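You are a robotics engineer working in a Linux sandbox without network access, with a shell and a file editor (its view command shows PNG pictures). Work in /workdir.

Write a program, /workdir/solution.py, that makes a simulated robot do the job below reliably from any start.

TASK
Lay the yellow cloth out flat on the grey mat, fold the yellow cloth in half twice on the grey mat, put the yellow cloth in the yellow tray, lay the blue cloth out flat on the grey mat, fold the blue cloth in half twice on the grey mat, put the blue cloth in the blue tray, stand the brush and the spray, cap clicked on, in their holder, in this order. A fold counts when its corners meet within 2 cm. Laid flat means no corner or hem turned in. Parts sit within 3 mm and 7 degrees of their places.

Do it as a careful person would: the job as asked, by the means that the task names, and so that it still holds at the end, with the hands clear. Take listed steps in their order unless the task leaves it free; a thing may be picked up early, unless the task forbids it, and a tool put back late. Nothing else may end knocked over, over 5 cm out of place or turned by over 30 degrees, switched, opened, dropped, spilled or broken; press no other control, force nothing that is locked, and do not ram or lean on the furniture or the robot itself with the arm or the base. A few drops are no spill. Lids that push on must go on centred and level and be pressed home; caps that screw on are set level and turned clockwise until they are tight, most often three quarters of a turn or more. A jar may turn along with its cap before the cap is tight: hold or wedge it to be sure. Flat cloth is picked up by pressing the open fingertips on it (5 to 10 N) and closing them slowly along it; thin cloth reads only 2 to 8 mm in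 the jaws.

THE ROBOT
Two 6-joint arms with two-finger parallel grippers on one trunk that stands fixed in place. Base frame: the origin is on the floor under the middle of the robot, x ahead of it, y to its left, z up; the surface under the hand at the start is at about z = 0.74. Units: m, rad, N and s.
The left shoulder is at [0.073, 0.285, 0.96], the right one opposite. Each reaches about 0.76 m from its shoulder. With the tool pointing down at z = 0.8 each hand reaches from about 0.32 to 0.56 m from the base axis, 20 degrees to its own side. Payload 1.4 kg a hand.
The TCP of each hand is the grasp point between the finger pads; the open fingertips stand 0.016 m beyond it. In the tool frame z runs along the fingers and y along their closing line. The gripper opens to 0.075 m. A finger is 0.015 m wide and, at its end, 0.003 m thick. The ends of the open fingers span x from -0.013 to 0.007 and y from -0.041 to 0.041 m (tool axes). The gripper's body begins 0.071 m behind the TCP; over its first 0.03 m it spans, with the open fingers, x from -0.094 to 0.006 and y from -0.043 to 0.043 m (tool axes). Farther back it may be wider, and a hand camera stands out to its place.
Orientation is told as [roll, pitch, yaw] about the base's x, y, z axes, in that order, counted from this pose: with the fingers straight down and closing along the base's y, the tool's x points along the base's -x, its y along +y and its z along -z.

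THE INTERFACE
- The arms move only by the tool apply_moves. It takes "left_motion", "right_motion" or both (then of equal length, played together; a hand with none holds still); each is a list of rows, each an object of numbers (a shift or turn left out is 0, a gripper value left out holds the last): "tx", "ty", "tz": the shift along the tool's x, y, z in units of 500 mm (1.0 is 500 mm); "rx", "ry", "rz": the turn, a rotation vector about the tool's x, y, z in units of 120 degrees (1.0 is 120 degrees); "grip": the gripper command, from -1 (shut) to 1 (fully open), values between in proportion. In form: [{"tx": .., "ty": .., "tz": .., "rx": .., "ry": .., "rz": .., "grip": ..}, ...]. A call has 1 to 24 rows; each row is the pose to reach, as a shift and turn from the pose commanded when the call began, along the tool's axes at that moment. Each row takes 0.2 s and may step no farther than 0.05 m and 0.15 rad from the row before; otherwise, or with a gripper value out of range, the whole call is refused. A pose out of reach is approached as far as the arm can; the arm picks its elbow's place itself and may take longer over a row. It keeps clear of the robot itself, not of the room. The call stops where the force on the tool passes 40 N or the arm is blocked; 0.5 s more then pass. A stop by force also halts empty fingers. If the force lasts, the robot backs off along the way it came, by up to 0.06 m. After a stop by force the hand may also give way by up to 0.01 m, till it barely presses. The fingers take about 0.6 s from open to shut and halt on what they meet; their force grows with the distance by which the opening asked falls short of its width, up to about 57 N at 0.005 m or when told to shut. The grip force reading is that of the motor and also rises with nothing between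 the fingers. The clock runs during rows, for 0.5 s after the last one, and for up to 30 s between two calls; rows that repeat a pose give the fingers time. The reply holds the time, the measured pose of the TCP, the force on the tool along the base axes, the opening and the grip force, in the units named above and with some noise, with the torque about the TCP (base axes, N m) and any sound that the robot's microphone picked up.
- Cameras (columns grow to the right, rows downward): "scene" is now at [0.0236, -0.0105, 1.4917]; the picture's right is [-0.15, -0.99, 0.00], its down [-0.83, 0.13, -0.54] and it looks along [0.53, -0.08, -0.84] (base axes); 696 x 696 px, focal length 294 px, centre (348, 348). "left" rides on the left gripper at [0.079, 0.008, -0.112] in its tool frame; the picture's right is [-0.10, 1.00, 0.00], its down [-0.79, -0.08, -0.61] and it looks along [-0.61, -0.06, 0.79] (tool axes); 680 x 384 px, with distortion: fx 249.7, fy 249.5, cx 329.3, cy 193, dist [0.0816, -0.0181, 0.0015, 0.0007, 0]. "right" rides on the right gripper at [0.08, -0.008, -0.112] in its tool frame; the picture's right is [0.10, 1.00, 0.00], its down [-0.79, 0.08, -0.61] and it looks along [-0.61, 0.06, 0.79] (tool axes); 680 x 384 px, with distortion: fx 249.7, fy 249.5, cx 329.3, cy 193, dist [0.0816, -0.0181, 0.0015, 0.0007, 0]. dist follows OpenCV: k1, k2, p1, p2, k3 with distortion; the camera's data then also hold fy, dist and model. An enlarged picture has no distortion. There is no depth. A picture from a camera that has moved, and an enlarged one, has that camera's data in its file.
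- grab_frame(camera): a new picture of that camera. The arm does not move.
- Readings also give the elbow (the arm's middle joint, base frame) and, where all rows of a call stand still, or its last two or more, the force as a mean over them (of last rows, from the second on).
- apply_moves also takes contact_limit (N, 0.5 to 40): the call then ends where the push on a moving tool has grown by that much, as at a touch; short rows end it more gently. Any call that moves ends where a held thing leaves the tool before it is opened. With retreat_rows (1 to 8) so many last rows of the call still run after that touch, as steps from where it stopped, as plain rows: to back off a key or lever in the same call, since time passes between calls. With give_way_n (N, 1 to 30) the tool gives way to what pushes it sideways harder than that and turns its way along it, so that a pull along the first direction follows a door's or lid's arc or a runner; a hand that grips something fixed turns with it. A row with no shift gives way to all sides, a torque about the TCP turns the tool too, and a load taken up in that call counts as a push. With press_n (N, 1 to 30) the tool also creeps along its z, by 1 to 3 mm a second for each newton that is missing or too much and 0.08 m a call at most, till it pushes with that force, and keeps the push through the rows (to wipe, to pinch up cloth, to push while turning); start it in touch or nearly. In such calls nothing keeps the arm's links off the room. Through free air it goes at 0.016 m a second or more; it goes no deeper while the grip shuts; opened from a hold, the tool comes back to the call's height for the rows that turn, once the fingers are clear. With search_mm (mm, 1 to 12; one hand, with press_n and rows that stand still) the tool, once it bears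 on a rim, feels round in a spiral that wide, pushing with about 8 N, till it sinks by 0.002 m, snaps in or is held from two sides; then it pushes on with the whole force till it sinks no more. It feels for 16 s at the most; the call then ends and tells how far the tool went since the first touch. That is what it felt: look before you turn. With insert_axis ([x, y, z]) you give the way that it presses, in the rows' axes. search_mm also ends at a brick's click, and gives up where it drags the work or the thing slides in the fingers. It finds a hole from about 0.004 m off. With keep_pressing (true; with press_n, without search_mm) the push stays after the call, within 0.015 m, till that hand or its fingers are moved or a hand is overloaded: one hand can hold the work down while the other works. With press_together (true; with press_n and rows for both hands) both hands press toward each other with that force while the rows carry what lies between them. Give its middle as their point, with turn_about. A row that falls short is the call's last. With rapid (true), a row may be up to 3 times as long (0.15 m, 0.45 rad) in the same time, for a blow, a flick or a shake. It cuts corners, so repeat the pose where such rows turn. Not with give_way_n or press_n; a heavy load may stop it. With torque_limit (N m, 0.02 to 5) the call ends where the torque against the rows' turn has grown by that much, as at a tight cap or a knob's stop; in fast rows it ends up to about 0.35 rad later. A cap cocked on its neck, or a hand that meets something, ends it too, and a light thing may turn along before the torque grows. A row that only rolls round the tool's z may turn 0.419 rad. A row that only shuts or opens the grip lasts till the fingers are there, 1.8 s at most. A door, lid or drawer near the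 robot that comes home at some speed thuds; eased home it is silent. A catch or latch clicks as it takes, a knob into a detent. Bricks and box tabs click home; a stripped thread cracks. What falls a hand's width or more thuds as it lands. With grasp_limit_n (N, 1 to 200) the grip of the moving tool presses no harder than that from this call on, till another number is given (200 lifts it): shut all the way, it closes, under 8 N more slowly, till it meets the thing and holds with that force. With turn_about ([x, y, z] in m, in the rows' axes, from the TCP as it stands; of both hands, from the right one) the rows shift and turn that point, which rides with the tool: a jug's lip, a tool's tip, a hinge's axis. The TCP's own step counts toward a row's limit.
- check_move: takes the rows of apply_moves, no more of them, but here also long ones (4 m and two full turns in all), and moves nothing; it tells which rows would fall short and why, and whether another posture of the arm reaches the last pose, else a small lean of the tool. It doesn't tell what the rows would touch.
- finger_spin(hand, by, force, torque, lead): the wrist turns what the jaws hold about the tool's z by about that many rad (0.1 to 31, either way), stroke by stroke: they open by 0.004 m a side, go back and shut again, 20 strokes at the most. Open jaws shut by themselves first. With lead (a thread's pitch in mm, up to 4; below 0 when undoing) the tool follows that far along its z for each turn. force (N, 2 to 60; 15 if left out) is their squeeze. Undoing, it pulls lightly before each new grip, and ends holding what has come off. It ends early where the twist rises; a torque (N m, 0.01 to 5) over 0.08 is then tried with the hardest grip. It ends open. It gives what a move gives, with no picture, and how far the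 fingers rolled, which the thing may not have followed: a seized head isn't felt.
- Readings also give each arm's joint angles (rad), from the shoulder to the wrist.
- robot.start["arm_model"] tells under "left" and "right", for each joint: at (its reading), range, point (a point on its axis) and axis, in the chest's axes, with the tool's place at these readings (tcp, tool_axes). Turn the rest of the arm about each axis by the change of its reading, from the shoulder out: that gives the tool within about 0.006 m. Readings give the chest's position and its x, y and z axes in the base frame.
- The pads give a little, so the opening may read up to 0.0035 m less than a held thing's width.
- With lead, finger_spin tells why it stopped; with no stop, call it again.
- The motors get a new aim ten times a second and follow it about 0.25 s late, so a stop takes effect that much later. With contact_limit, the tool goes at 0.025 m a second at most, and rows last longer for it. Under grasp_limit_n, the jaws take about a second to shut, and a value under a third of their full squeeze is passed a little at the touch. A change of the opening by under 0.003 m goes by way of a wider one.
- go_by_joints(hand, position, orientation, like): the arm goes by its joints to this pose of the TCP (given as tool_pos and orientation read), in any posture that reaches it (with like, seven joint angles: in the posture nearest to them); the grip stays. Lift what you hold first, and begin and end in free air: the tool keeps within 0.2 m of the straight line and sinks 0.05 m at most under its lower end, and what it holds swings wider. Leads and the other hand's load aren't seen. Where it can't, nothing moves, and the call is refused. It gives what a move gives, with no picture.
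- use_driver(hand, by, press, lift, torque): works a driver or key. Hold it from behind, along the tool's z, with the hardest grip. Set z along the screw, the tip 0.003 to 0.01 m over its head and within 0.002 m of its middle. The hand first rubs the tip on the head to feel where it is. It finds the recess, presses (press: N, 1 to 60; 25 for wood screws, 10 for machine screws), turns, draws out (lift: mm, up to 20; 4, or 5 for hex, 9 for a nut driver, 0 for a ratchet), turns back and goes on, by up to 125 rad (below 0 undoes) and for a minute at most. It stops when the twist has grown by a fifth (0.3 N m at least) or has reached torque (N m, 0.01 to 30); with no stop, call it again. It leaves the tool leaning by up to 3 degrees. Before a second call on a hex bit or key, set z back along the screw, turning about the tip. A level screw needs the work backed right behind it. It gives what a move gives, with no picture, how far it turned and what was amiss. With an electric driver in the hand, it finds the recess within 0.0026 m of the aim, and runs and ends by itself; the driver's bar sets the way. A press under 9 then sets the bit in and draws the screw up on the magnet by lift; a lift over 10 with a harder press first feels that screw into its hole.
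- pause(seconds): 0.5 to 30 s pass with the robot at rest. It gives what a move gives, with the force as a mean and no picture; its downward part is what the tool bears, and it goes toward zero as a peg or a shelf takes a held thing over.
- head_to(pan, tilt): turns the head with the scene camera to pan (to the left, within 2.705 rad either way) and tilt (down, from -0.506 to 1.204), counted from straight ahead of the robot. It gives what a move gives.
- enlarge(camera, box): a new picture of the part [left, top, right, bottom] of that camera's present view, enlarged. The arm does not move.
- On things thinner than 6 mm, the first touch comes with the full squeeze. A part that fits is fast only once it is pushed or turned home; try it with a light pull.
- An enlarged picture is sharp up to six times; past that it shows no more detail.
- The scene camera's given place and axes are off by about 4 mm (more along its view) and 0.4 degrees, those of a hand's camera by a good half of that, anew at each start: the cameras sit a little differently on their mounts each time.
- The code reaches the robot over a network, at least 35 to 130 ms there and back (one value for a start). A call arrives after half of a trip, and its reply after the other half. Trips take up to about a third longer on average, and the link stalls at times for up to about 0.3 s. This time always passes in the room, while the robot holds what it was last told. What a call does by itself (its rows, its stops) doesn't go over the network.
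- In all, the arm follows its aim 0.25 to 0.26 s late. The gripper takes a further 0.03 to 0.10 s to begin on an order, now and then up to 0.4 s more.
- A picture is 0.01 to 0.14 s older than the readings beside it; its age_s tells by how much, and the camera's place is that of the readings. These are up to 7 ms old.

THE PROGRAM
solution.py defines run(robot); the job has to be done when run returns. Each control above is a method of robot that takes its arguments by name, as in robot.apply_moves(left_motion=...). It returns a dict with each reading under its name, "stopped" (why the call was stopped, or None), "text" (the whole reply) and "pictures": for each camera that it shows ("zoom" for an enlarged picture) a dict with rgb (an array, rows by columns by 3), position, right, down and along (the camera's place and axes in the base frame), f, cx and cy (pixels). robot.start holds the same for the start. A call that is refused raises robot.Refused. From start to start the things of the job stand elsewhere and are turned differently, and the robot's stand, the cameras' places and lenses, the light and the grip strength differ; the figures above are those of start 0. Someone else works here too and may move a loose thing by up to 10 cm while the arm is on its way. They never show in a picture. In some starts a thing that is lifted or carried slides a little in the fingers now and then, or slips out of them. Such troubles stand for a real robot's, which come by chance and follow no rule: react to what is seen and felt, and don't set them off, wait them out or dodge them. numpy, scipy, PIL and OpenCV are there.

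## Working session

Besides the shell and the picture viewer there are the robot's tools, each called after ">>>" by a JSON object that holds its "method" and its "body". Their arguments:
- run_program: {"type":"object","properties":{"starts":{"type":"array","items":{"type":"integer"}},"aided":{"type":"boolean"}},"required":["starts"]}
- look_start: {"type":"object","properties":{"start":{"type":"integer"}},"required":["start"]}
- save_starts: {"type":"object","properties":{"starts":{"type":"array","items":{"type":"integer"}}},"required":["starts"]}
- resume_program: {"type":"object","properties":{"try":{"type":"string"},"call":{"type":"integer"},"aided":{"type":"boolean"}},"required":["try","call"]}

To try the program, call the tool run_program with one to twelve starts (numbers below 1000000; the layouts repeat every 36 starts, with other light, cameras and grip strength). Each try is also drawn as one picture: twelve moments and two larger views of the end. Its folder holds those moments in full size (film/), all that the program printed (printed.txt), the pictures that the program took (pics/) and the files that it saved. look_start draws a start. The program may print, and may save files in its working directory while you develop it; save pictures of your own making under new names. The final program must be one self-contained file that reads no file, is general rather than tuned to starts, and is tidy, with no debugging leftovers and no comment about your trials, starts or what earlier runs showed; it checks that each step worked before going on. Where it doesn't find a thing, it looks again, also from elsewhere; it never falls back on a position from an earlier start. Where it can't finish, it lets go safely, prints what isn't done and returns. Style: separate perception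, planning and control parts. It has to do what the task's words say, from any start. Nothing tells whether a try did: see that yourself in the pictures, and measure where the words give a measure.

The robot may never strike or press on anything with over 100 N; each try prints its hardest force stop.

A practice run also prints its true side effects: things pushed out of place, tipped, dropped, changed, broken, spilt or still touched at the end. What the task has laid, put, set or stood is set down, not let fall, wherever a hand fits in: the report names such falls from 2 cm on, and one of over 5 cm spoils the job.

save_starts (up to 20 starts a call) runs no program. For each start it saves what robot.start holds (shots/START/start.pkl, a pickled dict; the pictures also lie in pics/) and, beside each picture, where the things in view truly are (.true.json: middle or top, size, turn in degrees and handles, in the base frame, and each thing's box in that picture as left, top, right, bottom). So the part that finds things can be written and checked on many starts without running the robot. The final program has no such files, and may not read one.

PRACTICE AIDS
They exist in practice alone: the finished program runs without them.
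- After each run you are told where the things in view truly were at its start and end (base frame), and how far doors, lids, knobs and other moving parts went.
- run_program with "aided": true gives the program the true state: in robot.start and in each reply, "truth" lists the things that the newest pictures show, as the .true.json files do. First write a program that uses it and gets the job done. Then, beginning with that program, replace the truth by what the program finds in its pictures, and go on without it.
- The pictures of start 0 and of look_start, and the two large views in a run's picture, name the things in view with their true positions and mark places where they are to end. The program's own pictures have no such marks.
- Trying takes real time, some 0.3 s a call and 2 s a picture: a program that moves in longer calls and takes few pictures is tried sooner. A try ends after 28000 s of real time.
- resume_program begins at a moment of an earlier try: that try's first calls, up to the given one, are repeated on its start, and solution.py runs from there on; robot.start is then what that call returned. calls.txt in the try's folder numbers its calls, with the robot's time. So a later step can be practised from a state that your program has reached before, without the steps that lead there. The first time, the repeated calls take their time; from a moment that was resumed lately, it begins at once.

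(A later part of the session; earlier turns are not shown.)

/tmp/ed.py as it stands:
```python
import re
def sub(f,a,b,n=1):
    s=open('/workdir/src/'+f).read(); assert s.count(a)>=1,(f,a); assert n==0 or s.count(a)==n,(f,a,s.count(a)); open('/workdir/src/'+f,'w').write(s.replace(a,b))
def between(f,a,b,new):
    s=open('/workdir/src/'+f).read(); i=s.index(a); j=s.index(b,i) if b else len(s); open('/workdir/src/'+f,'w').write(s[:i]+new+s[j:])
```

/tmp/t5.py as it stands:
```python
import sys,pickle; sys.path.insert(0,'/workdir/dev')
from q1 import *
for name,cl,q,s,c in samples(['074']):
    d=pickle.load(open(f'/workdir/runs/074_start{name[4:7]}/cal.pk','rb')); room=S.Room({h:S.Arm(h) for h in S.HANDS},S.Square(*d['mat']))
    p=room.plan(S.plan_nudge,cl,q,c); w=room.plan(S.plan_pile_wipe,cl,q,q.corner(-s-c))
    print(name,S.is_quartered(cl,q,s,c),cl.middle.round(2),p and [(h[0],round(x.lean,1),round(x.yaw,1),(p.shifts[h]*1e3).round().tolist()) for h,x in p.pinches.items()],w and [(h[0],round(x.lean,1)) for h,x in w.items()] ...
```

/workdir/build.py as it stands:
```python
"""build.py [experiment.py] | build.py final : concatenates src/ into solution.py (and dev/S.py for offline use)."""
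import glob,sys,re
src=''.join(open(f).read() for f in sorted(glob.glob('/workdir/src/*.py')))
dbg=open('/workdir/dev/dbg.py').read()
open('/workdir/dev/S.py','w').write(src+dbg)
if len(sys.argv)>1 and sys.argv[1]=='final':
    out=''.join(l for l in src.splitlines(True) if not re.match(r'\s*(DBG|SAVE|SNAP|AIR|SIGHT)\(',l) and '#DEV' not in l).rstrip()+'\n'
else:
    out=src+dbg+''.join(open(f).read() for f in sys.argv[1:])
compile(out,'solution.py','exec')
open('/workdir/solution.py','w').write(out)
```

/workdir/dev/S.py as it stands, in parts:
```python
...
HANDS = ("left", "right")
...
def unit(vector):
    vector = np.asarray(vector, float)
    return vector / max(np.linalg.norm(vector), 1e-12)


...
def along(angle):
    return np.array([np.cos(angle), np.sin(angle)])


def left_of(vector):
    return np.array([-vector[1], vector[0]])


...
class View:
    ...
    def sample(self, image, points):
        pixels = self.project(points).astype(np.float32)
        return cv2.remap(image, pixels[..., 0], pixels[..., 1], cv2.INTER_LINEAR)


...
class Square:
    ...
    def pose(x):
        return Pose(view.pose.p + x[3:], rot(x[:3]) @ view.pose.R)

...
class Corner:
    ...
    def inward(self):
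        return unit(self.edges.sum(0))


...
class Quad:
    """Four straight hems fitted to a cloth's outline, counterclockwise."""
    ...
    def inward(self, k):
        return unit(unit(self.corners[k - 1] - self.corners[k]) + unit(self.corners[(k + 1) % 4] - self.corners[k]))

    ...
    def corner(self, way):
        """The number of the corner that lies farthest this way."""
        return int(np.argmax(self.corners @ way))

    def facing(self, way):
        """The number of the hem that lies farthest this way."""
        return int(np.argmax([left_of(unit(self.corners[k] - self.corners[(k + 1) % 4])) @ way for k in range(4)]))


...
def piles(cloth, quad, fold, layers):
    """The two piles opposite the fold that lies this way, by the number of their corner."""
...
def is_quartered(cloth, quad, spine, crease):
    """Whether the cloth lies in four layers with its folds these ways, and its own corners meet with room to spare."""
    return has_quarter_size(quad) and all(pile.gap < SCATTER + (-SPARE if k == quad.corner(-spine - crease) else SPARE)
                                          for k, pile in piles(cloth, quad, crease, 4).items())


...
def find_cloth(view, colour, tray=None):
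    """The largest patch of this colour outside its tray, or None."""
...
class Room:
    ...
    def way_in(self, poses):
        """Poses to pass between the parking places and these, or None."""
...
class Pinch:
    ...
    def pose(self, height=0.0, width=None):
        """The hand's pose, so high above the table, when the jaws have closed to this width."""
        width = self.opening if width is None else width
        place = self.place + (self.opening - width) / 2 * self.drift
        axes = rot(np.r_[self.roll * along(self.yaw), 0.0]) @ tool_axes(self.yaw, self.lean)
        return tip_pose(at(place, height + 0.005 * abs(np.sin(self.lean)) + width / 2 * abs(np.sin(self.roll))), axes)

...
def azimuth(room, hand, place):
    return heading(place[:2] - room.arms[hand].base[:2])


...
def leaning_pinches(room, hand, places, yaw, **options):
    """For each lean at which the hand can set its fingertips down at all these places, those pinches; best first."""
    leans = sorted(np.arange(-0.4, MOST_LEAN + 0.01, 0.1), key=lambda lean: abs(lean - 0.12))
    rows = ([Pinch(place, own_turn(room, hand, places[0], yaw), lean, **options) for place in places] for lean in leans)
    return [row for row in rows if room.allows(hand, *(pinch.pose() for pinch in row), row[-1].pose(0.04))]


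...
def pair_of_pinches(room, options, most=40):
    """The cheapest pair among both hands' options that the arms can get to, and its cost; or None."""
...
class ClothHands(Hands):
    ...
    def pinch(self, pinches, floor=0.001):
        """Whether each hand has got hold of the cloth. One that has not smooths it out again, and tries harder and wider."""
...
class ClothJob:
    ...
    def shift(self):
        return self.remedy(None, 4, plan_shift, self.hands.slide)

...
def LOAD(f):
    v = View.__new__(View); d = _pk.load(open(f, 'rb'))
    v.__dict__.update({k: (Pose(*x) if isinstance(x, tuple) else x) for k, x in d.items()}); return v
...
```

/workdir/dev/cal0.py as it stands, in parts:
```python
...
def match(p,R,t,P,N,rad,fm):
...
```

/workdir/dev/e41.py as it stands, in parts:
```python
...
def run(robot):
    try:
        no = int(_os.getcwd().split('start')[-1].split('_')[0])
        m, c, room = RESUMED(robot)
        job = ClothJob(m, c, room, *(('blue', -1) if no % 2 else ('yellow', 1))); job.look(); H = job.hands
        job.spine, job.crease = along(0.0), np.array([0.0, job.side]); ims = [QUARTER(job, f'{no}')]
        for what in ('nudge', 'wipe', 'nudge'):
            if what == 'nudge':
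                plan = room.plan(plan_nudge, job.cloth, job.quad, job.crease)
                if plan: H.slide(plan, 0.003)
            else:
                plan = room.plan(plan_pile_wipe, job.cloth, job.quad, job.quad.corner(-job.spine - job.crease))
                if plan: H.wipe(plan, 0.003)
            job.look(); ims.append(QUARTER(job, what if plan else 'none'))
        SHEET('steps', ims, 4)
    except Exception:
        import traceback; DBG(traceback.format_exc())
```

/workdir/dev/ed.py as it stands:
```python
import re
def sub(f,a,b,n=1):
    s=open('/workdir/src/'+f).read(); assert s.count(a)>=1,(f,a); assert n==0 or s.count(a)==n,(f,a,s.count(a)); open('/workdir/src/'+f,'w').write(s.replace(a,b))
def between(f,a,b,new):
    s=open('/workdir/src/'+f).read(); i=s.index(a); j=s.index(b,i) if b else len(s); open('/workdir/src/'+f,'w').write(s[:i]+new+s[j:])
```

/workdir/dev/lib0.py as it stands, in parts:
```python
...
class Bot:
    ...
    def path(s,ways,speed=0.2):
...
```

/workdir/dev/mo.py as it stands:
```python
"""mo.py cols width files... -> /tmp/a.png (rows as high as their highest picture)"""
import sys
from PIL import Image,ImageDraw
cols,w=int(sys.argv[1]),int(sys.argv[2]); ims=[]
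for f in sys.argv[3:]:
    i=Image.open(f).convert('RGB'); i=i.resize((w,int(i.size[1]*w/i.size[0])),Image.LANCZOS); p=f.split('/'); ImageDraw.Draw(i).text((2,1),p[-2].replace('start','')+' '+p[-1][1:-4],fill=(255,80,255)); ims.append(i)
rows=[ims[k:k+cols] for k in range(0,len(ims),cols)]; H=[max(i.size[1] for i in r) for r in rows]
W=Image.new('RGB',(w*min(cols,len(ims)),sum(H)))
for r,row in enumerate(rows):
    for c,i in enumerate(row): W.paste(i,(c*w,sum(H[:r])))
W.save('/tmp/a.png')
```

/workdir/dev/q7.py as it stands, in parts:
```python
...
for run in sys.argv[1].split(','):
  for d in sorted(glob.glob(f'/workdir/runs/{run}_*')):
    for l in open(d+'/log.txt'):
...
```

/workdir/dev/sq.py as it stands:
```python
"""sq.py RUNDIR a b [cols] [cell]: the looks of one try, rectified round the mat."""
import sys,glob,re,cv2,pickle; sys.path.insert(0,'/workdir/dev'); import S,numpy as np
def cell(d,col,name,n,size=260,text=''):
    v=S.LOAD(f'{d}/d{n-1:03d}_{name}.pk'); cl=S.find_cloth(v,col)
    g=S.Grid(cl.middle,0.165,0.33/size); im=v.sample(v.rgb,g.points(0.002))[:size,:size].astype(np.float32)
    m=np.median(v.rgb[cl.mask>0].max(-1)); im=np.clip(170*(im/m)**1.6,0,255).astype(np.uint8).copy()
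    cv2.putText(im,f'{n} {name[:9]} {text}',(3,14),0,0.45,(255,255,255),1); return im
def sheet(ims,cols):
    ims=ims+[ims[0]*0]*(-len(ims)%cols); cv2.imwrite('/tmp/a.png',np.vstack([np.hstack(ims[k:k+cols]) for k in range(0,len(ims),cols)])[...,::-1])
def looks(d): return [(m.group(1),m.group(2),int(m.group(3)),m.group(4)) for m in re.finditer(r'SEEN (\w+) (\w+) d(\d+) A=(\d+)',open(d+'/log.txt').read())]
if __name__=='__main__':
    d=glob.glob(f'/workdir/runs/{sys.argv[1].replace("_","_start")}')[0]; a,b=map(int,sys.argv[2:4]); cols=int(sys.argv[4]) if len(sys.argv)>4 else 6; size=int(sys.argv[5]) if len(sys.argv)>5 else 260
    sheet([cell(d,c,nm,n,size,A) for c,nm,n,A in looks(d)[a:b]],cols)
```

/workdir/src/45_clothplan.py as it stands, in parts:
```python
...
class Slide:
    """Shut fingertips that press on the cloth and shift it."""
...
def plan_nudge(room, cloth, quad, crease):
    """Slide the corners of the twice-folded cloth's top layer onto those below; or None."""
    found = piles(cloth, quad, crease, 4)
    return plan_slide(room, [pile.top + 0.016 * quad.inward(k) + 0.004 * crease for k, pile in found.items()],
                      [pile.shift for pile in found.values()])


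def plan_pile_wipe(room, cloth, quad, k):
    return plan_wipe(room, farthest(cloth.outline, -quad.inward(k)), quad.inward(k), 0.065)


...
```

```bash
cd /workdir && cat > /tmp/e.py <<'EOF'
import sys; sys.path.insert(0,'/workdir/dev')
from ed import *
between('45_clothplan.py','def plan_slide(','        moves = {hand: shifts','''def touches(room, hand, spot, shift):
    """The ways to set shut fingertips on this spot and take them on by this shift, each with its cost, the cheapest first."""
    options = []
    for turn in (0, -0.5, 0.5, -1.0, 1.0):
        yaw = azimuth(room, hand, spot) + turn
        place = spot + 0.004 * along(yaw)
        options += [(2 * (pinch.lean - 0.15) ** 2 + 0.2 * abs(turn), pinch) for pinch, _ in
                    leaning_pinches(room, hand, [place, place + shift], yaw, opening=0.0) if pinch.lean > 0.05]
    return sorted(options, key=lambda option: option[0])


def plan_slide(room, spots, shifts):
    """Both hands' fingertips on these two spots, to go on by these shifts; or None."""
    plans = []
    for order in ((0, 1), (1, 0)):
        if spots[order[0]][1] < spots[order[1]][1] - 0.06:
            continue
        pair = pair_of_pinches(room, {hand: touches(room, hand, spots[k], shifts[k]) for hand, k in zip(HANDS, order)})
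''')
between('45_clothplan.py','def plan_nudge(','def plan_pile_wipe(','''def plan_nudge(room, cloth, quad, k, pile):
    """Slide this corner of a folded cloth's top layer onto those below; or None."""
    spot = pile.top + 0.018 * quad.inward(k)
    options = [(cost, hand, pinch) for hand in HANDS for cost, pinch in touches(room, hand, spot, pile.shift)[:3]]
    return next((Slide({hand: pinch}, {hand: pile.shift}) for _, hand, pinch in sorted(options, key=lambda option: option[0])
                 if room.way_in({hand: pinch.pose(0.04)}) is not None), None)


''')
EOF
python3 /tmp/e.py; sed -i 's/plan = room.plan(plan_nudge, job.cloth, job.quad, job.crease)/k = job.quad.corner(-job.spine - job.crease); plan = room.plan(plan_nudge, job.cloth, job.quad, k, piles(job.cloth, job.quad, job.crease, 4)[k])/' dev/e41.py; python3 build.py dev/e41.py; sed -i 's/p=room.plan(S.plan_nudge,cl,q,c)/k=q.corner(-s-c); p=room.plan(S.plan_nudge,cl,q,k,S.piles(cl,q,c,4)[k])/' /tmp/t5.py; python3 /tmp/t5.py | sed 's/np.float64//g'
```

```text
074_133 d021 False [0.44 0.12] [('l', (0.2), -0.4, [-6.0, 21.0])] [('r', (0.5))]
074_133 d074 True [0.44 0.1 ] [('l', (0.2), -0.5, [-2.0, 14.0])] [('r', (0.4))]
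074_135 d015 False [0.43 0.18] [('l', (0.2), -0.3, [18.0, 30.0])] [('l', (0.1))]
074_135 d040 True [0.43 0.19] [('l', (0.2), -0.2, [-1.0, 5.0])] [('l', (0.1))]
074_135 d070 False [0.45 0.07] [('l', (0.2), -0.7, [2.0, -16.0])] [('l', (0.1))]
074_138 d023 True [ 0.43 -0.08] [('r', (0.2), 0.5, [2.0, 3.0])] [('l', (0.3))]
074_138 d043 True [0.43 0.12] [('l', (0.2), -0.4, [-6.0, 13.0])] [('r', (0.4))]
074_139 d015 True [0.42 0.21] [('l', (0.2), -0.1, [-0.0, 13.0])] [('l', (0.1))]
074_139 d053 True [0.41 0.12] [('l', (0.2), -0.6, [-1.0, -11.0])] [('l', (0.1))]
074_142 d047 False [0.39 0.01] [('l', (0.2), -0.8, [-8.0, -16.0])] [('l', (0.1))]
074_146 d062 False [0.42 0.04] [('l', (0.2), -0.7, [9.0, -38.0])] [('l', (0.1))]
074_148 d019 False [ 0.44 -0.13] [('r', (0.2), 0.4, [4.0, 1.0])] [('l', (0.5))]
074_148 d032 True [ 0.44 -0.13] [('r', (0.2), 0.4, [5.0, -9.0])] [('l', (0.5))]
074_148 d062 False [0.43 0.06] [('l', (0.2), -0.6, [5.0, 33.0])] [('r', (0.3))]
074_154 d019 True [0.44 0.1 ] [('l', (0.2), -0.6, [-3.0, -14.0])] [('l', (0.1))]
074_154 d047 True [0.43 0.2 ] [('l', (0.2), -0.2, [-8.0, -2.0])] [('l', (0.1))]
074_154 d073 False [0.43 0.21] [('l', (0.2), -0.2, [-12.0, 16.0])] [('l', (0.1))]
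074_158 d017 False [ 0.44 -0.14] [('r', (0.2), 0.3, [-11.0, 8.0])] [('r', (0.1))]
074_158 d074 True [ 0.43 -0.14] [('r', (0.2), 0.4, [-4.0, -14.0])] [('l', (0.5))]
074_159 d021 False [0.44 0.2 ] [('l', (0.2), -0.2, [1.0, 14.0])] [('l', (0.1))]
074_159 d044 False [0.44 0.2 ] [('l', (0.2), -0.2, [-6.0, 22.0])] [('l', (0.1))]
074_159 d069 False [0.45 0.21] [('l', (0.2), -0.1, [10.0, 11.0])] [('l', (0.1))]
```

>>> {"method": "resume_program", "body": {"try": "074_start148", "call": 153}}

```text
start 148: the program ran to its end; ended at 256 s after 39 calls; force stops 0; side effects: none; picture: runs/075_start148/film.png
truly, at the start (base frame, m): yellow cloth middle [0.454, 0.262, 0.754]; grey mat top [0.533, -0.04, 0.74], turned -90.0 degrees; yellow tray top [0.673, 0.232, 0.744], turned -90.0 degrees; blue cloth middle [0.45, -0.328, 0.751]; blue tray top [0.673, -0.312, 0.744], turned -90.0 degrees; screen spray middle [0.432, -0.619, 0.786], turned -109.0 degrees; dust brush middle [0.378, -0.438, 0.787], turned 124.0 degrees; spray cap middle [0.496, -0.549, 0.754], turned 158.0 degrees; parcel box right front ear middle [0.397, -0.751, 0.741], turned to -0.0 degrees (shut 90.0, open 0.0); parcel box inner wall middle [0.518, -0.698, 0.741], turned to -0.0 degrees (shut 90.0, open 0.0); mended phone middle [0.568, -0.615, 0.748], turned -174.0 degrees; parcel box wall top middle [0.518, -0.725, 0.741], turned to -0.0 degrees (shut 90.0, open 0.0); parcel box right side middle [0.397, -0.843, 0.741], turned to 0.0 degrees (shut 90.0, open 0.0)
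truly, at the end (base frame, m): yellow cloth middle [0.448, -0.126, 0.744]; grey mat top [0.533, -0.04, 0.74], turned -90.0 degrees; yellow tray top [0.673, 0.232, 0.744], turned -90.0 degrees; blue cloth middle [0.45, -0.328, 0.751]; blue tray top [0.673, -0.312, 0.744], turned -90.0 degrees; screen spray middle [0.432, -0.619, 0.786], turned -109.0 degrees; dust brush middle [0.378, -0.438, 0.787], turned 124.0 degrees; spray cap middle [0.496, -0.549, 0.754], turned 158.0 degrees
truly, parts that move: parcel box right front ear turns from 90 (shut) to 0 (open) degrees: -0 at the start, -0 to -0 on the way, -0 at the end; parcel box inner wall turns from 90 (shut) to 0 (open) degrees: -0 at the start, -0 to -0 on the way, -0 at the end; parcel box wall top turns from 90 (shut) to 0 (open) degrees: -0 at the start, -0 to -0 on the way, -0 at the end; parcel box right side turns from 90 (shut) to 0 (open) degrees: 0 at the start, 0 to 0 on the way, 0 at the end
```

>>> {"method": "resume_program", "body": {"try": "074_start133", "call": 193}}

```text
start 133: the program ran to its end; ended at 326 s after 40 calls; force stops 0; side effects: none; picture: runs/076_start133/film.png
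truly, at the start (base frame, m): yellow cloth middle [0.46, 0.307, 0.754]; grey mat top [0.533, 0.01, 0.74], turned -90.0 degrees; yellow tray top [0.673, 0.282, 0.744], turned -90.0 degrees; blue cloth middle [0.5, -0.291, 0.752]; blue tray top [0.673, -0.262, 0.744], turned -90.0 degrees; screen spray middle [0.436, -0.41, 0.786], turned -7.0 degrees; dust brush middle [0.366, -0.254, 0.787], turned -140.0 degrees; spray cap middle [0.385, -0.344, 0.754], turned -60.0 degrees; parcel box right front ear middle [0.397, -0.701, 0.741], turned to -0.0 degrees (shut 90.0, open 0.0); parcel box inner wall middle [0.518, -0.648, 0.741], turned to -0.0 degrees (shut 90.0, open 0.0); parcel box right side middle [0.397, -0.793, 0.741], turned to 0.0 degrees (shut 90.0, open 0.0); parcel box wall top middle [0.518, -0.675, 0.741], turned to -0.0 degrees (shut 90.0, open 0.0); mended phone middle [0.568, -0.565, 0.748], turned -174.0 degrees
truly, at the end (base frame, m): yellow cloth middle [0.46, 0.307, 0.754]; grey mat top [0.533, 0.01, 0.74], turned -90.0 degrees; yellow tray top [0.673, 0.282, 0.744], turned -90.0 degrees; blue cloth middle [0.422, 0.146, 0.743]; blue tray top [0.673, -0.262, 0.744], turned -90.0 degrees; screen spray middle [0.436, -0.41, 0.786], turned -7.0 degrees; dust brush middle [0.366, -0.254, 0.787], turned -140.0 degrees; spray cap middle [0.385, -0.344, 0.754], turned -60.0 degrees
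truly, parts that move: parcel box right front ear turns from 90 (shut) to 0 (open) degrees: -0 at the start, -0 to -0 on the way, -0 at the end; parcel box inner wall turns from 90 (shut) to 0 (open) degrees: -0 at the start, -0 to -0 on the way, -0 at the end; parcel box right side turns from 90 (shut) to 0 (open) degrees: 0 at the start, 0 to 0 on the way, 0 at the end; parcel box wall top turns from 90 (shut) to 0 (open) degrees: -0 at the start, -0 to -0 on the way, -0 at the end; parcel box front wall turns from 90 (shut) to 0 (open) degrees: -0 at the start, -0 to -0 on the way, -0 at the end; parcel box left front ear turns from 90 (shut) to 0 (open) degrees: -0 at the start, -0 to -0 on the way, -0 at the end
```

```bash
cd /workdir; python3 dev/mo.py 1 1360 runs/07[56]_*/d*_steps.jpg; grep -h "landed\|slid\|wiped\|Trace\|Error" runs/07[56]_*/log.txt | cut -c1-200
```

```text
 landed 4.0 r [ 0.389 -0.174] z=2.0 tilt=-0.1 w=0.1 g=42 F=[-4. -2.  6.] t=224.0 #11 miss [[-2.4, -0.7]]
 slid r [ 0.402 -0.172] z=2.3 tilt=-0.2 w=0.1 g=41 F=[-4. -0.  6.] t=225.6 #12 [[11.0, 2.0]] [[4.0, 1.0]]
 landed 4.0 r [ 0.434 -0.156] z=1.4 tilt=-4.0 w=0.1 g=42 F=[2. 0. 6.] t=236.5 #22 miss [[0.4, 0.2]]
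 wiped r [ 0.416 -0.176] z=2.5 tilt=-2.0 w=65.0 g=0 F=[4. 2. 5.] t=238.7 #23 [array([ 0.412, -0.181])]
 landed 4.0 r [ 0.396 -0.161] z=1.9 tilt=-0.2 w=0.0 g=29 F=[-1. -0.  7.] t=248.8 #32 miss [[-1.0, -0.3]]
 slid r [ 0.412 -0.172] z=2.0 tilt=-0.8 w=0.0 g=30 F=[-2.  1.  6.] t=250.6 #33 [[15.0, -12.0]] [[11.0, -7.0]]
 landed 4.0 l [0.398 0.153] z=1.7 tilt=0.0 w=0.0 g=41 F=[ 2. -0.  5.] t=292.4 #11 miss [[-1.1, -0.1]]
 slid l [0.393 0.176] z=1.2 tilt=0.1 w=0.0 g=40 F=[ 4. -4.  8.] t=294.5 #12 [[-6.0, 23.0]] [[-6.0, 21.0]]
 landed 4.0 l [0.411 0.16 ] z=1.0 tilt=4.7 w=0.0 g=41 F=[-4.  3.  5.] t=305.9 #22 miss [[-2.3, 0.4]]
 wiped l [0.396 0.179] z=1.4 tilt=2.0 w=65.4 g=0 F=[ 3. -4.  6.] t=308.2 #23 [array([0.393, 0.185])]
 landed 4.0 l [0.39  0.171] z=1.6 tilt=0.0 w=0.0 g=41 F=[ 3. -2.  5.] t=319.1 #33 miss [[-0.2, -0.3]]
 slid l [0.391 0.19 ] z=1.3 tilt=0.4 w=0.0 g=41 F=[ 3. -2.  6.] t=321.0 #34 [[1.0, 19.0]] [[1.0, 15.0]]
```

View /tmp/a.png

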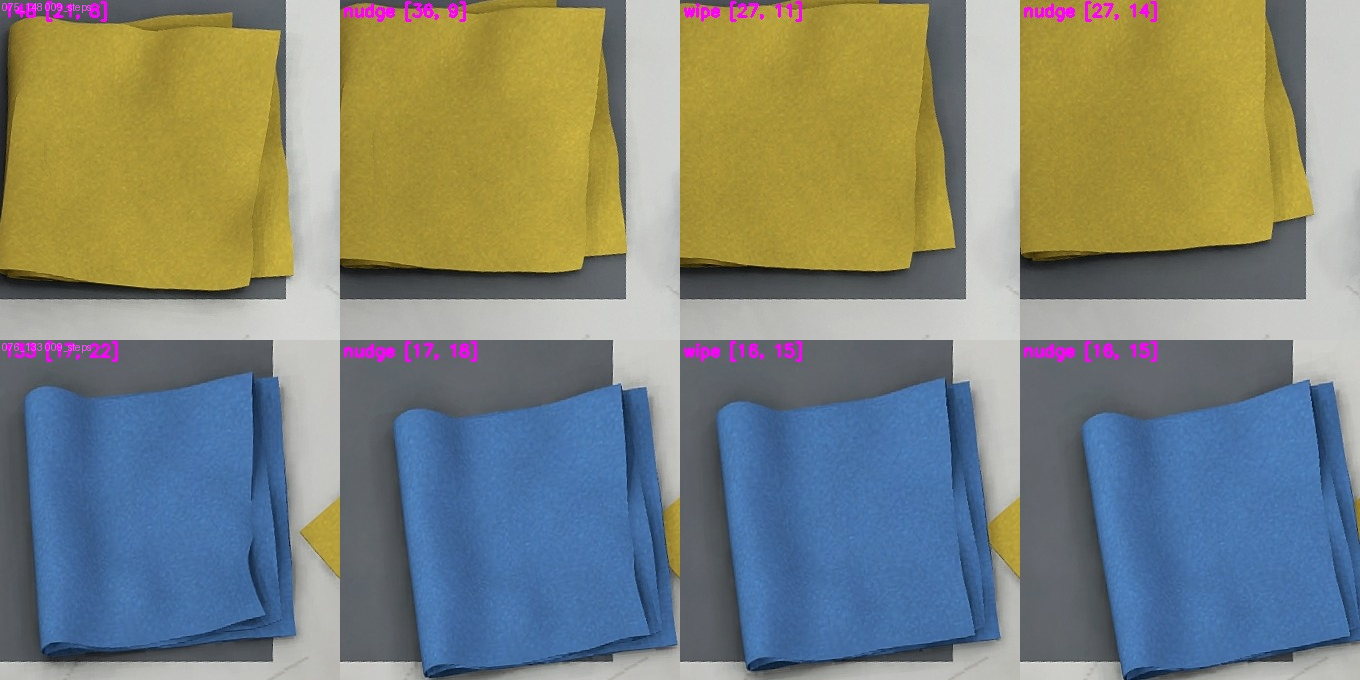

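```bash
cd /workdir && cat > dev/q8.py <<'EOF'
"""q8.py RUNS a b: fold1 / over / fold2 in one fixed frame, with numbers."""
import sys; sys.path.insert(0,'/workdir/dev')
from sq import *
ims=[]; R=[]
for run in sys.argv[1].split(','):
 for d in sorted(glob.glob(f'/workdir/runs/{run}_*')):
  L=looks(d)
  for i in range(len(L)-2):
    if [x[1] for x in L[i:i+3]]!=['fold1','over','fold2']: continue
    col=L[i][0]; s=np.array([1.,0]); c=np.array([0,1. if col=='yellow' else -1.]); C=[S.find_cloth(S.LOAD(f'{d}/d{n-1:03d}_{nm}.pk'),col) for _,nm,n,_ in L[i:i+3]]; Q=[S.Quad(x) for x in C]
    q=Q[0]; O=q.corners[q.corner(-s-c)]; c=S.unit(q.midpoints[q.facing(c)]-q.midpoints[q.facing(-c)]); s=S.left_of(c)*np.sign(S.left_of(c)[0])
    row=[]
    for j,cl in enumerate(C):
        w=400 if j==0 else 240; P=O+(np.arange(230)[::-1]*0.0007-0.014)[:,None,None]*s+(np.arange(w)[::-1]*0.0007-0.02)[None,:,None]*c
        im=cl.view.sample(cl.view.rgb,np.dstack([P,np.full(P.shape[:2],S.TABLE+0.002)])); im=np.clip(170*(im/np.median(cl.view.rgb[cl.mask>0].max(-1)))**1.5,0,255).astype(np.uint8)
        cv2.drawMarker(im,(w-29,229-20),(255,255,255),0,14,1); row.append(im)
    P=S.piles(C[2],Q[2],c,4); k=Q[2].corner(-s-c); o=[j for j in P if j!=k][0]
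    mv=-(np.min((C[1].outline-O)@c)-np.min((C[0].outline-O)@c)); f=lambda p:[round(-p.shift@c*1e3),round(-p.shift@s*1e3)]
    if k in P: R.append([mv*1e3,*f(P[k]),*f(P[o]),P[k].gap*1e3]); print(d[-3:],L[i][2],np.round(R[-1]))
    im=np.hstack(row); cv2.putText(im,f'{d[-3:]} {L[i][2]} {"OK" if S.is_quartered(C[2],Q[2],s,c) else "NO"}',(3,14),0,0.5,(255,255,255),1); ims.append(im)
print('median',np.median(R,0)); a,b=map(int,sys.argv[2:4]); sheet(ims[a:b],2)
EOF
python3 dev/q8.py 071 0 1 | tail -1; python3 dev/q8.py 074 0 14
```

```text
median [10.7526 15.5     7.      6.     -4.     28.889 ]
133 17 [22. 21.  6. 16. -3. 22.]
133 70 [11. 14.  2.  3. -3. 14.]
135 11 [  9.  30. -19.   4.  -4.  46.]
135 36 [19.  5.  0.  1.  0.  5.]
135 66 [13. 16. -1.  1. -5. 31.]
138 19 [ 4. -3. -2. -1. -5.  5.]
138 39 [19. 13.  6. 11. -4. 14.]
139 11 [20. 13.  0.  7. -7. 14.]
139 49 [17. 11.  1.  2. -4. 11.]
142 43 [17. 16.  8.  1. -4. 18.]
146 23 [ 25. -34.  50.  23. -42.  60.]
146 58 [ 54.  38. -10. -19.  -6.  40.]
148 15 [24. -1. -4. -3. -3. 21.]
148 28 [ 9.  9. -6.  1. -4. 12.]
148 58 [ 9. 32. -6.  5. -6. 34.]
154 15 [20. 14.  4.  4. -3. 14.]
154 43 [19. -1.  7.  5. -3. 10.]
154 69 [21. 16. 12.  4. -1. 20.]
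158 13 [13. -8. 11.  4. -5. 34.]
158 70 [19. 15.  3.  7. -3. 15.]
159 17 [13. 14. -1.  7. -1. 21.]
159 40 [ 9. 22.  6. 16. -1. 23.]
159 65 [ 19.  11. -10.   9.   0.  27.]
median [18.6096 14.      1.      4.     -4.     20.1886]
```

View /tmp/a.png

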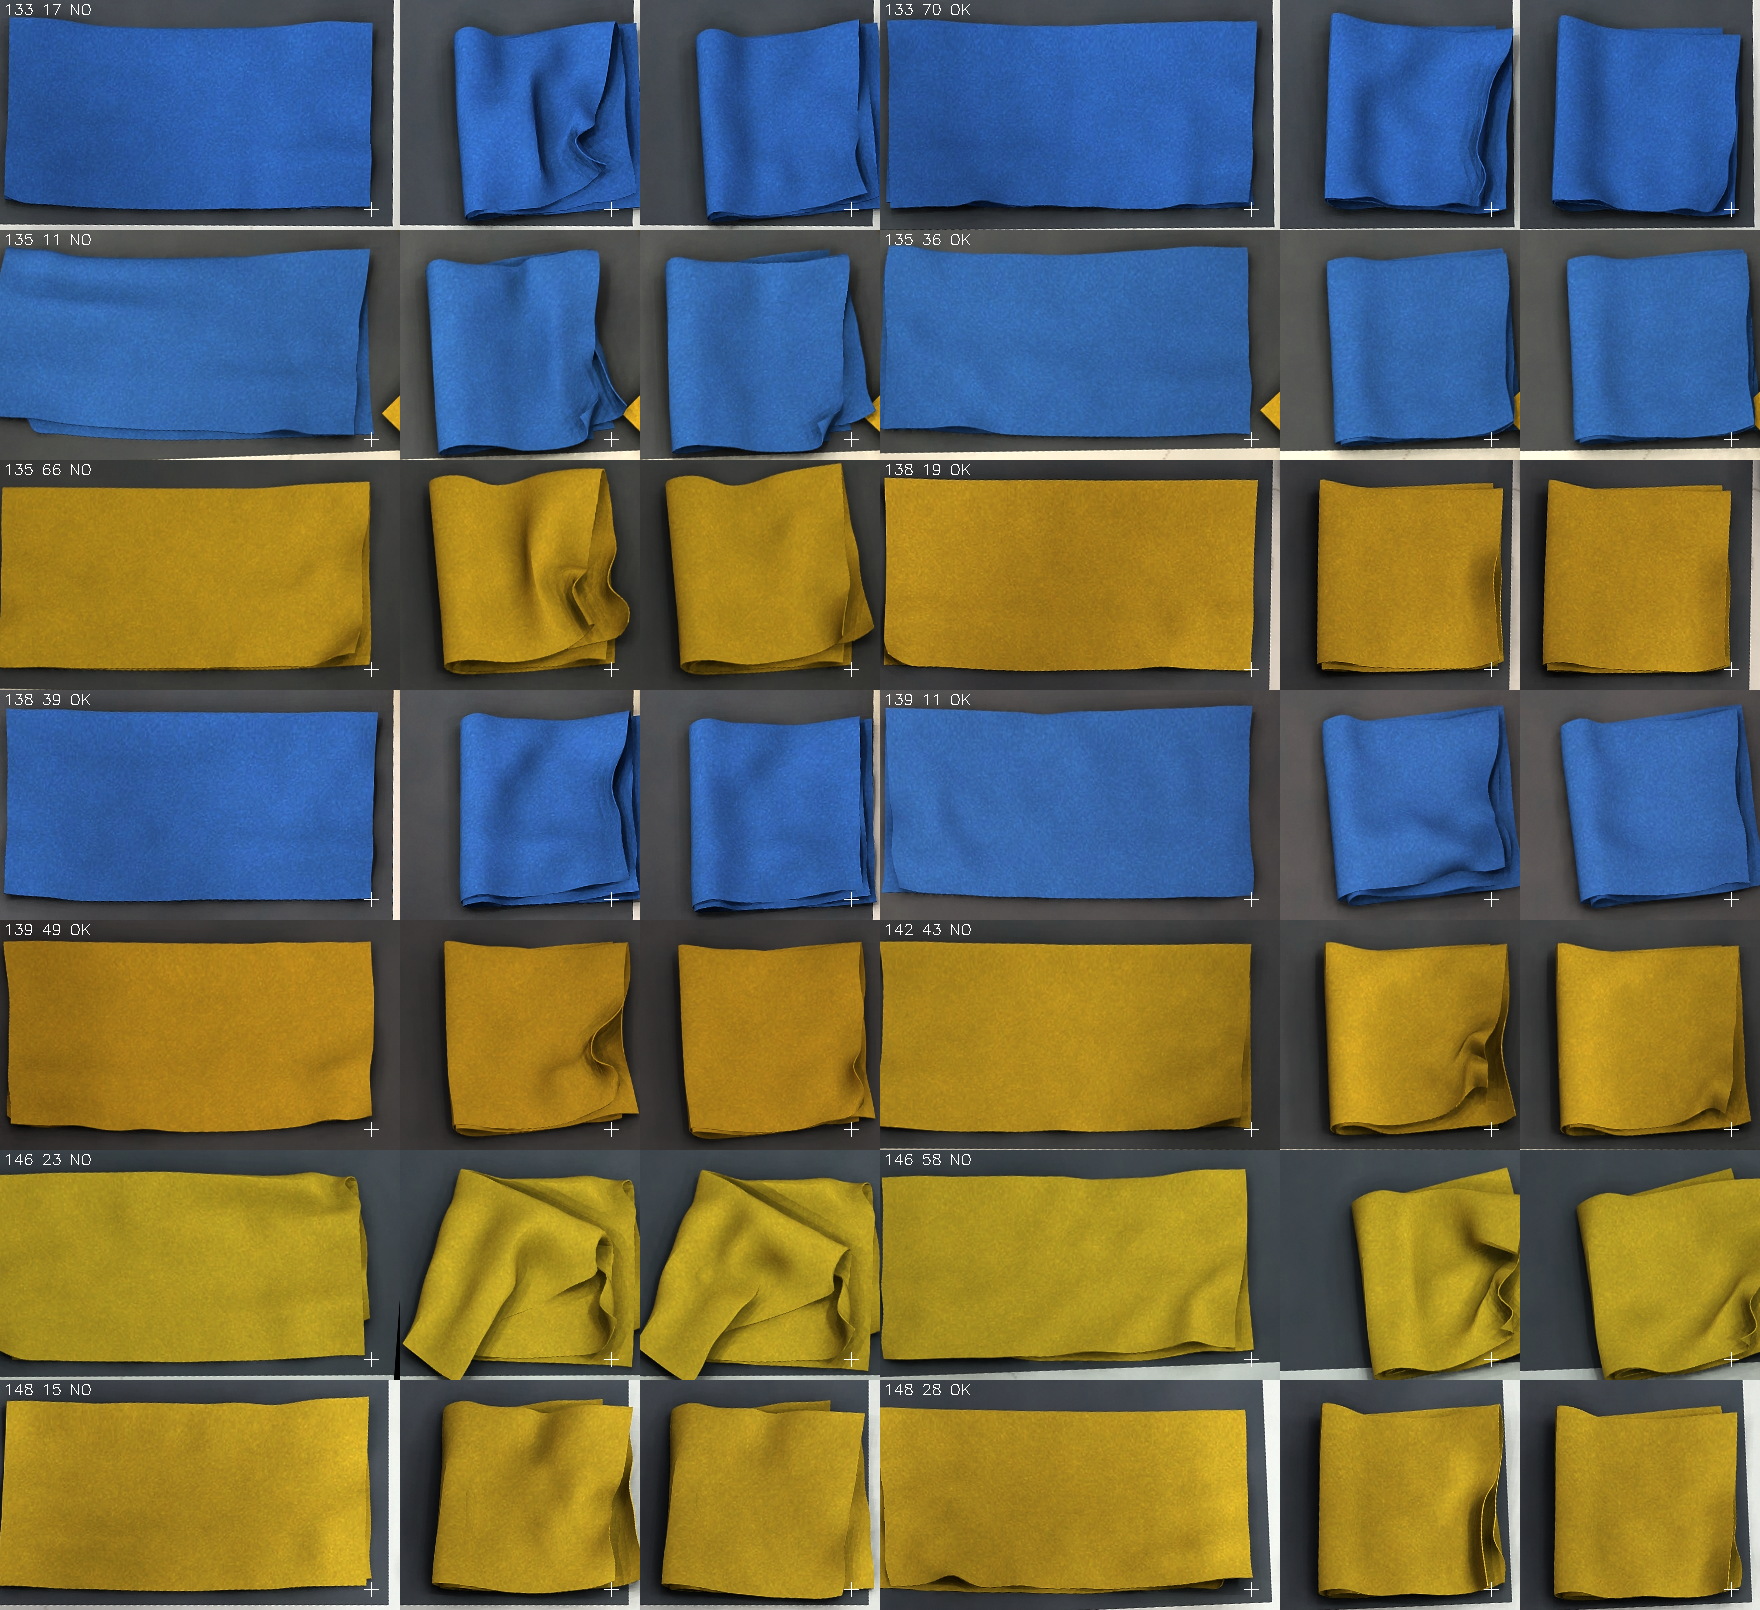

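```bash
cd /workdir && python3 dev/q8.py 071 0 1 > /tmp/q.txt; python3 - <<'EOF'
import re
for l in open('/tmp/q.txt'):
    m=re.match(r'(\d+) (\d+) (.*)',l)
    if m:
        t=open(f'/workdir/runs/071_start{m.group(1)}/log.txt').read(); i=t.index(f'fold1 d{int(m.group(2)):03d}'); v=re.search(r'VARIANT (\S+)',t[i:]); w=re.search(r'closed.*? w=(\S+)',t[i:]); f=re.search(r' fold2 (.*)',t[i:])
        print(v.group(1),l.strip(),w.group(1),f.group(1))
EOF
sed -n '/^def plan_second_fold/,/options =/p' runs/071_start121/solution.py | tail -5; grep OVERSHOOT runs/071_start121/solution.py | head -1; python3 dev/q8.py 074 14 24 >/dev/null; grep -A12 " fold2 " runs/074_start146/log.txt | cut -c1-170
```

```text
0.03 120 13 [ 18. -44.  43. -23.  -4.  50.] 2.0 -90.0 {'left': ([0.388, 0.205], 0.7)} True
0.036 120 42 [ 3. 33.  0.  0. -4. 33.] 3.6 -92.0 {'left': ([0.389, 0.206], 0.6)} True
0.042 122 13 [17. 30. -4. 16. -6. 30.] 6.8 -90.0 {'right': ([0.433, 0.045], 0.3)} True
0.03 122 30 [ 7. 10. 25. -9. -2. 27.] 2.9 -90.0 {'right': ([0.432, 0.053], 0.3)} True
0.03 123 27 [ 9.  3. 15.  4. -1. 16.] 3.4 -89.0 {'left': ([0.406, 0.31], 0.4)} True
0.036 123 46 [ 18. -95.  59.  26. -40. 128.] 7.7 -90.0 {'left': ([0.412, 0.306], 0.3)} True
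0.042 123 69 [29. 35.  8. 21.  1. 36.] 6.9 -88.0 {'left': ([0.414, 0.301], 0.3)} True
0.036 124 13 [33. 17.  5.  5. -3. 19.] 3.0 -89.0 {'left': ([0.383, 0.248], 0.5)} True
0.042 124 62 [11. 20.  6. 10. -3. 21.] 4.3 -87.0 {'left': ([0.416, 0.242], 0.5)} True
0.042 125 11 [ 7. 15.  6.  2. -3. 17.] 5.4 -91.0 {'left': ([0.405, 0.257], 0.4)} True
0.03 125 24 [ 6.  7. 20.  5.  0. 22.] 2.4 -90.0 {'left': ([0.406, 0.262], 0.6)} True
0.036 125 39 [  13. -112.    7.   31.  -47.  131.] 4.2 -92.0 {'left': ([0.409, 0.261], 0.5)} True
0.042 125 50 [  10. -206.    0.  -17.   -6.  203.] 10.0 -88.0 {'left': ([0.413, 0.255], 0.6)} True
0.03 126 17 [  -1. -168.   49.    3.   -3.  175.] 2.3 91.0 {'left': ([0.424, -0.027], 0.2)} True
0.036 127 13 [ 7. 14. -1.  5. -8. 14.] 3.6 89.0 {'left': ([0.408, -0.021], 0.1)} True
0.042 127 30 [15.  6. -1.  5. -3. 15.] 4.1 95.0 {'left': ([0.429, -0.019], 0.2)} True
0.03 127 49 [  12. -112.   50.   44.  -51.  165.] 1.5 94.0 {'left': ([0.427, -0.035], 0.2)} True
0.042 128 17 [ -4.  13.  -4.   6. -10.  15.] 6.7 92.0 {'left': ([0.431, -0.026], 0.2)} True
0.03 128 32 [  8.  68. -14.  20. -31.  74.] 1.8 91.0 {'left': ([0.427, -0.032], 0.2)} True
0.036 128 51 [ 18.  25.   7.  18. -11.  26.] 4.7 91.0 {'left': ([0.424, -0.028], 0.2)} True
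0.03 129 11 [28. 16. -1. -1. -4. 25.] 5.4 90.0 {'left': ([0.414, -0.008], 0.1)} True
0.036 129 28 [ 13.  23.  15.  16. -10.  28.] 2.5 95.0 {'left': ([0.432, -0.012], 0.1)} True
0.042 129 47 [ 3. 17. -2.  5. -8. 18.] 4.3 91.0 {'left': ([0.419, -0.007], 0.1)} True
0.03 129 62 [ 6. 26. 13. 21. -2. 30.] 2.1 90.0 {'left': ([0.416, -0.01], 0.1)} True
0.036 130 11 [12. 31.  3. 20. -3. 31.] 2.8 90.0 {'left': ([0.413, -0.076], 0.3)} True
0.042 130 32 [ 5. 18.  6.  6. -5. 20.] 6.0 92.0 {'left': ([0.419, -0.07], 0.3)} True
0.03 130 65 [ 10. -57.  42.  25. -45.  94.] 8.9 90.0 {'left': ([0.408, -0.079], 0.3)} True
0.042 131 11 [14. 32. 17. 24. -1. 36.] 6.6 89.0 {'left': ([0.423, -0.075], 0.4)} True
0.03 131 32 [-6. 26. 13.  5. -4. 66.] 2.1 89.0 {'left': ([0.419, -0.082], 0.4)} True
0.036 131 55 [16. 12. 19.  6. -1. 22.] 2.3 89.0 {'left': ([0.421, -0.076], 0.4)} True
    onward, spine = unit(end - start), corners[:2].mean(0)
    root, run = start + END_HELD * onward, norm(end - start) - 2 * END_HELD + OVERSHOOT
    steps = [(0.1 * run, 0.03, 0.15), (0.29 * run, 0.06, 0.45), (0.5 * run, 0.075, 0.8), (0.75 * run, 0.062, 1.0),
             (0.95 * run, 0.036, 1.0), (run, 0.015, 1.0), (run + 0.01, 0.019, 1.0), (run + 0.045, 0.019, 0.8)]
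    options = [(abs(pinch.lean - 0.1) + 3 * (END_ROLLS[0] - roll), hand, pinch, roll)
OVERSHOOT = 0.0  # by which it is carried farther, as its edge stays a little curled
 fold2 -90.0 {'left': ([0.423, 0.252], 0.6)} True
 landed 10.0 l [0.415 0.253] z=0.7 tilt=-2.4 w=50.3 g=0 F=[-1. -1.  8.] t=255.9 #186 miss [[-8.4, 1.0]]
 closed l [0.419 0.227] z=1.0 tilt=-1.5 w=1.6 g=55 F=[-1.  3. 10.] t=258.4 #187
 carried l [0.42  0.034] z=12.5 tilt=39.0 w=1.5 g=54 F=[-4.  8.  2.] t=262.6 #188
 carried l [0.422 0.023] z=19.9 tilt=38.8 w=17.8 g=0 F=[0. 2. 2.] t=265.1 #190
 carried l [ 0.419 -0.008] z=12.5 tilt=32.8 w=17.8 g=0 F=[ 1. -3. -3.] t=267.3 #192
SEEN yellow over d025 A=192 len [130, 124, 135, 174] cgap [12, 3, 1, 12] hgap 13 tips [0.9, 0.7, 0.9, 0.5] over 6 [#197 t=271.5 real=259]
 landed 4.0 l [0.42 0.07] z=2.2 tilt=-4.0 w=0.1 g=42 F=[-7.  4.  7.] t=277.5 #201 miss [[-1.1, 0.8]]
 wiped l [0.417 0.04 ] z=4.1 tilt=-2.9 w=60.4 g=1 F=[-7.  7.  6.] t=279.7 #202 [array([0.421, 0.039])]
SEEN yellow fold2 d027 A=194 len [131, 123, 138, 177] cgap [11, 4, 1, 12] hgap 13 tips [0.9, 0.7, 0.9, 0.7] over 7 [#207 t=284.0 real=272]
STATE 0
 skim [[0.393, 0.12], [0.392, 0.019]] 0.113 -1.0 1.0 5
 landed 4.0 l [0.393 0.12 ] z=1.9 tilt=0.1 w=32.5 g=0 F=[-0.  2.  8.] | r [0.392 0.019] z=2.8 tilt=0.3 w=31.7 g=0 F=[-0.  1.  7.] t=299.7 #216 miss [[0.2, -0.2], [0.8, 0.
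 closed l [0.39  0.118] z=1.5 tilt=-0.6 w=0.0 g=24 F=[0. 0. 8.] | r [0.393 0.022] z=3.0 tilt=0.1 w=1.4 g=55 F=[-0. -1.  6.] t=302.3 #217
 landed 7.0 l [0.392 0.124] z=1.6 tilt=0.0 w=36.5 g=0 F=[-0.  1.  7.] t=307.4 #221 miss [[-0.5, 3.4]]
 closed l [0.39  0.123] z=1.5 tilt=-0.2 w=1.7 g=55 F=[ 1. -0.  6.] t=311.6 #222
 carried l [0.735 0.163] z=219.4 tilt=41.7 w=1.7 g=56 F=[-14.   3.  -2.] | r [0.736 0.038] z=220.6 tilt=-36.3 w=1.1 g=55 F=[-7. -2.  2.] t=315.8 #223
 gap [0.117 0.115 0.113]
 carried l [0.537 0.158] z=63.1 tilt=1.1 w=1.7 g=55 F=[-12.   3.   1.] | r [0.537 0.04 ] z=59.7 tilt=-1.1 w=1.1 g=55 F=[-3. -2.  2.] t=319.0 #224
 carried l [0.468 0.157] z=24.9 tilt=0.2 w=1.7 g=55 F=[ 3. -0. -0.] | r [0.468 0.039] z=24.9 tilt=-0.1 w=1.1 g=55 F=[ 5.  2. -1.] t=320.3 #225
 pressed l [0.485 0.157] z=4.4 tilt=0.9 w=1.7 g=55 F=[ 2. -2.  3.] | r [0.484 0.043] z=3.9 tilt=-1.0 w=1.1 g=55 F=[-3. -2.  4.] t=325.3 #230
 spread l [0.443 0.158] z=2.1 tilt=1.2 w=50.0 g=0 F=[ 4. -1.  2.] | r [0.456 0.041] z=3.2 tilt=-3.3 w=49.9 g=0 F=[ 3. -0.  2.] t=328.1 #231 [10, 22]
--
 fold2 -92.0 {'left': ([0.423, 0.255], 0.5)} True
 landed 10.0 l [0.413 0.257] z=0.7 tilt=-2.4 w=50.1 g=0 F=[ 3. -1.  6.] t=751.5 #506 miss [[-10.3, 1.9]]
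 closed l [0.414 0.231] z=0.9 tilt=-1.1 w=3.6 g=7 F=[-4.  3.  9.] t=753.9 #507
 squeezed l [0.414 0.231] z=0.9 tilt=-1.1 w=3.6 g=6 F=[-3.  4.  8.] t=754.6 #508
 carried l [0.408 0.039] z=15.6 tilt=38.9 w=2.0 g=55 F=[-4.  8.  2.] t=758.6 #509
 carried l [0.407 0.029] z=20.4 tilt=39.2 w=17.8 g=0 F=[-4.  9.  1.] t=761.8 #512
 carried l [ 0.405 -0.005] z=14.3 tilt=32.4 w=17.8 g=0 F=[ 3. -4. -3.] t=763.9 #514
SEEN yellow over d060 A=169 len [140, 128, 126, 130] cgap [5, 4, 15, 1] hgap 14 tips [0.7, 1.0, 0.0, 0.4] over 10 [#519 t=767.9 real=806]
 landed 4.0 l [0.413 0.074] z=4.2 tilt=-4.2 w=0.0 g=43 F=[-4.  2.  2.] t=775.0 #525 miss [[-0.6, -0.5]]
 wiped l [0.412 0.043] z=4.7 tilt=-3.6 w=59.5 g=0 F=[-4.  3.  2.] t=777.1 #526 [array([0.413, 0.044])]
SEEN yellow fold2 d062 A=174 len [139, 130, 133, 129] cgap [5, 4, 10, 1] hgap 7 tips [0.6, 1.0, 0.6, 0.4] over 12 [#531 t=781.3 real=819]
STATE 0
 skim [[0.377, 0.08], [0.46, 0.01]] 0.121 -1.0 1.0 5
 landed 4.0 l [0.374 0.082] z=3.7 tilt=0.2 w=31.6 g=0 F=[-2.  1.  3.] | r [0.461 0.011] z=3.8 tilt=-0.6 w=31.4 g=0 F=[-2. -2.  4.] t=797.0 #540 miss [[-2.1, 2.4], [1.8, 0
 closed l [0.376 0.081] z=3.5 tilt=0.3 w=1.7 g=54 F=[-1.  1.  4.] | r [0.46  0.012] z=3.7 tilt=-0.2 w=1.7 g=55 F=[3. 0. 5.] t=801.1 #541
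 carried l [0.732 0.157] z=216.6 tilt=40.7 w=1.7 g=55 F=[-5. -1. -0.] | r [0.733 0.037] z=208.1 tilt=-18.7 w=1.7 g=55 F=[-4. -1.  1.] t=805.0 #542
 gap [0.119 0.12  0.121]
 carried l [0.531 0.156] z=56.7 tilt=-0.4 w=1.7 g=55 F=[ 4. -1.  0.] | r [0.53 0.04] z=45.2 tilt=4.1 w=1.7 g=55 F=[ 2.  1. -2.] t=808.1 #543
 carried l [0.463 0.156] z=24.7 tilt=-0.6 w=1.7 g=55 F=[ 8. -2. -3.] | r [0.462 0.04 ] z=19.5 tilt=0.8 w=1.7 g=55 F=[ 2.  0. -1.] t=809.3 #544
 pressed l [0.482 0.157] z=1.9 tilt=-0.1 w=1.7 g=55 F=[-1. -0.  5.] | r [0.481 0.041] z=3.8 tilt=0.2 w=1.7 g=54 F=[-2. -2.  7.] t=813.3 #548
 spread l [0.455 0.156] z=2.5 tilt=3.2 w=49.5 g=0 F=[ 6. -0.  7.] | r [0.457 0.05 ] z=2.6 tilt=-0.5 w=49.9 g=0 F=[4. 0. 4.] t=816.0 #549 [22, 21]
SEEN yellow skim d065 A=468 len [200, 270, 244, 171] cgap [4, 39, 19, 1] hgap 26 tips [0.0, 0.0, 0.0, 1.0] over -7 [#555 t=820.7 real=863]
STATE 0
```

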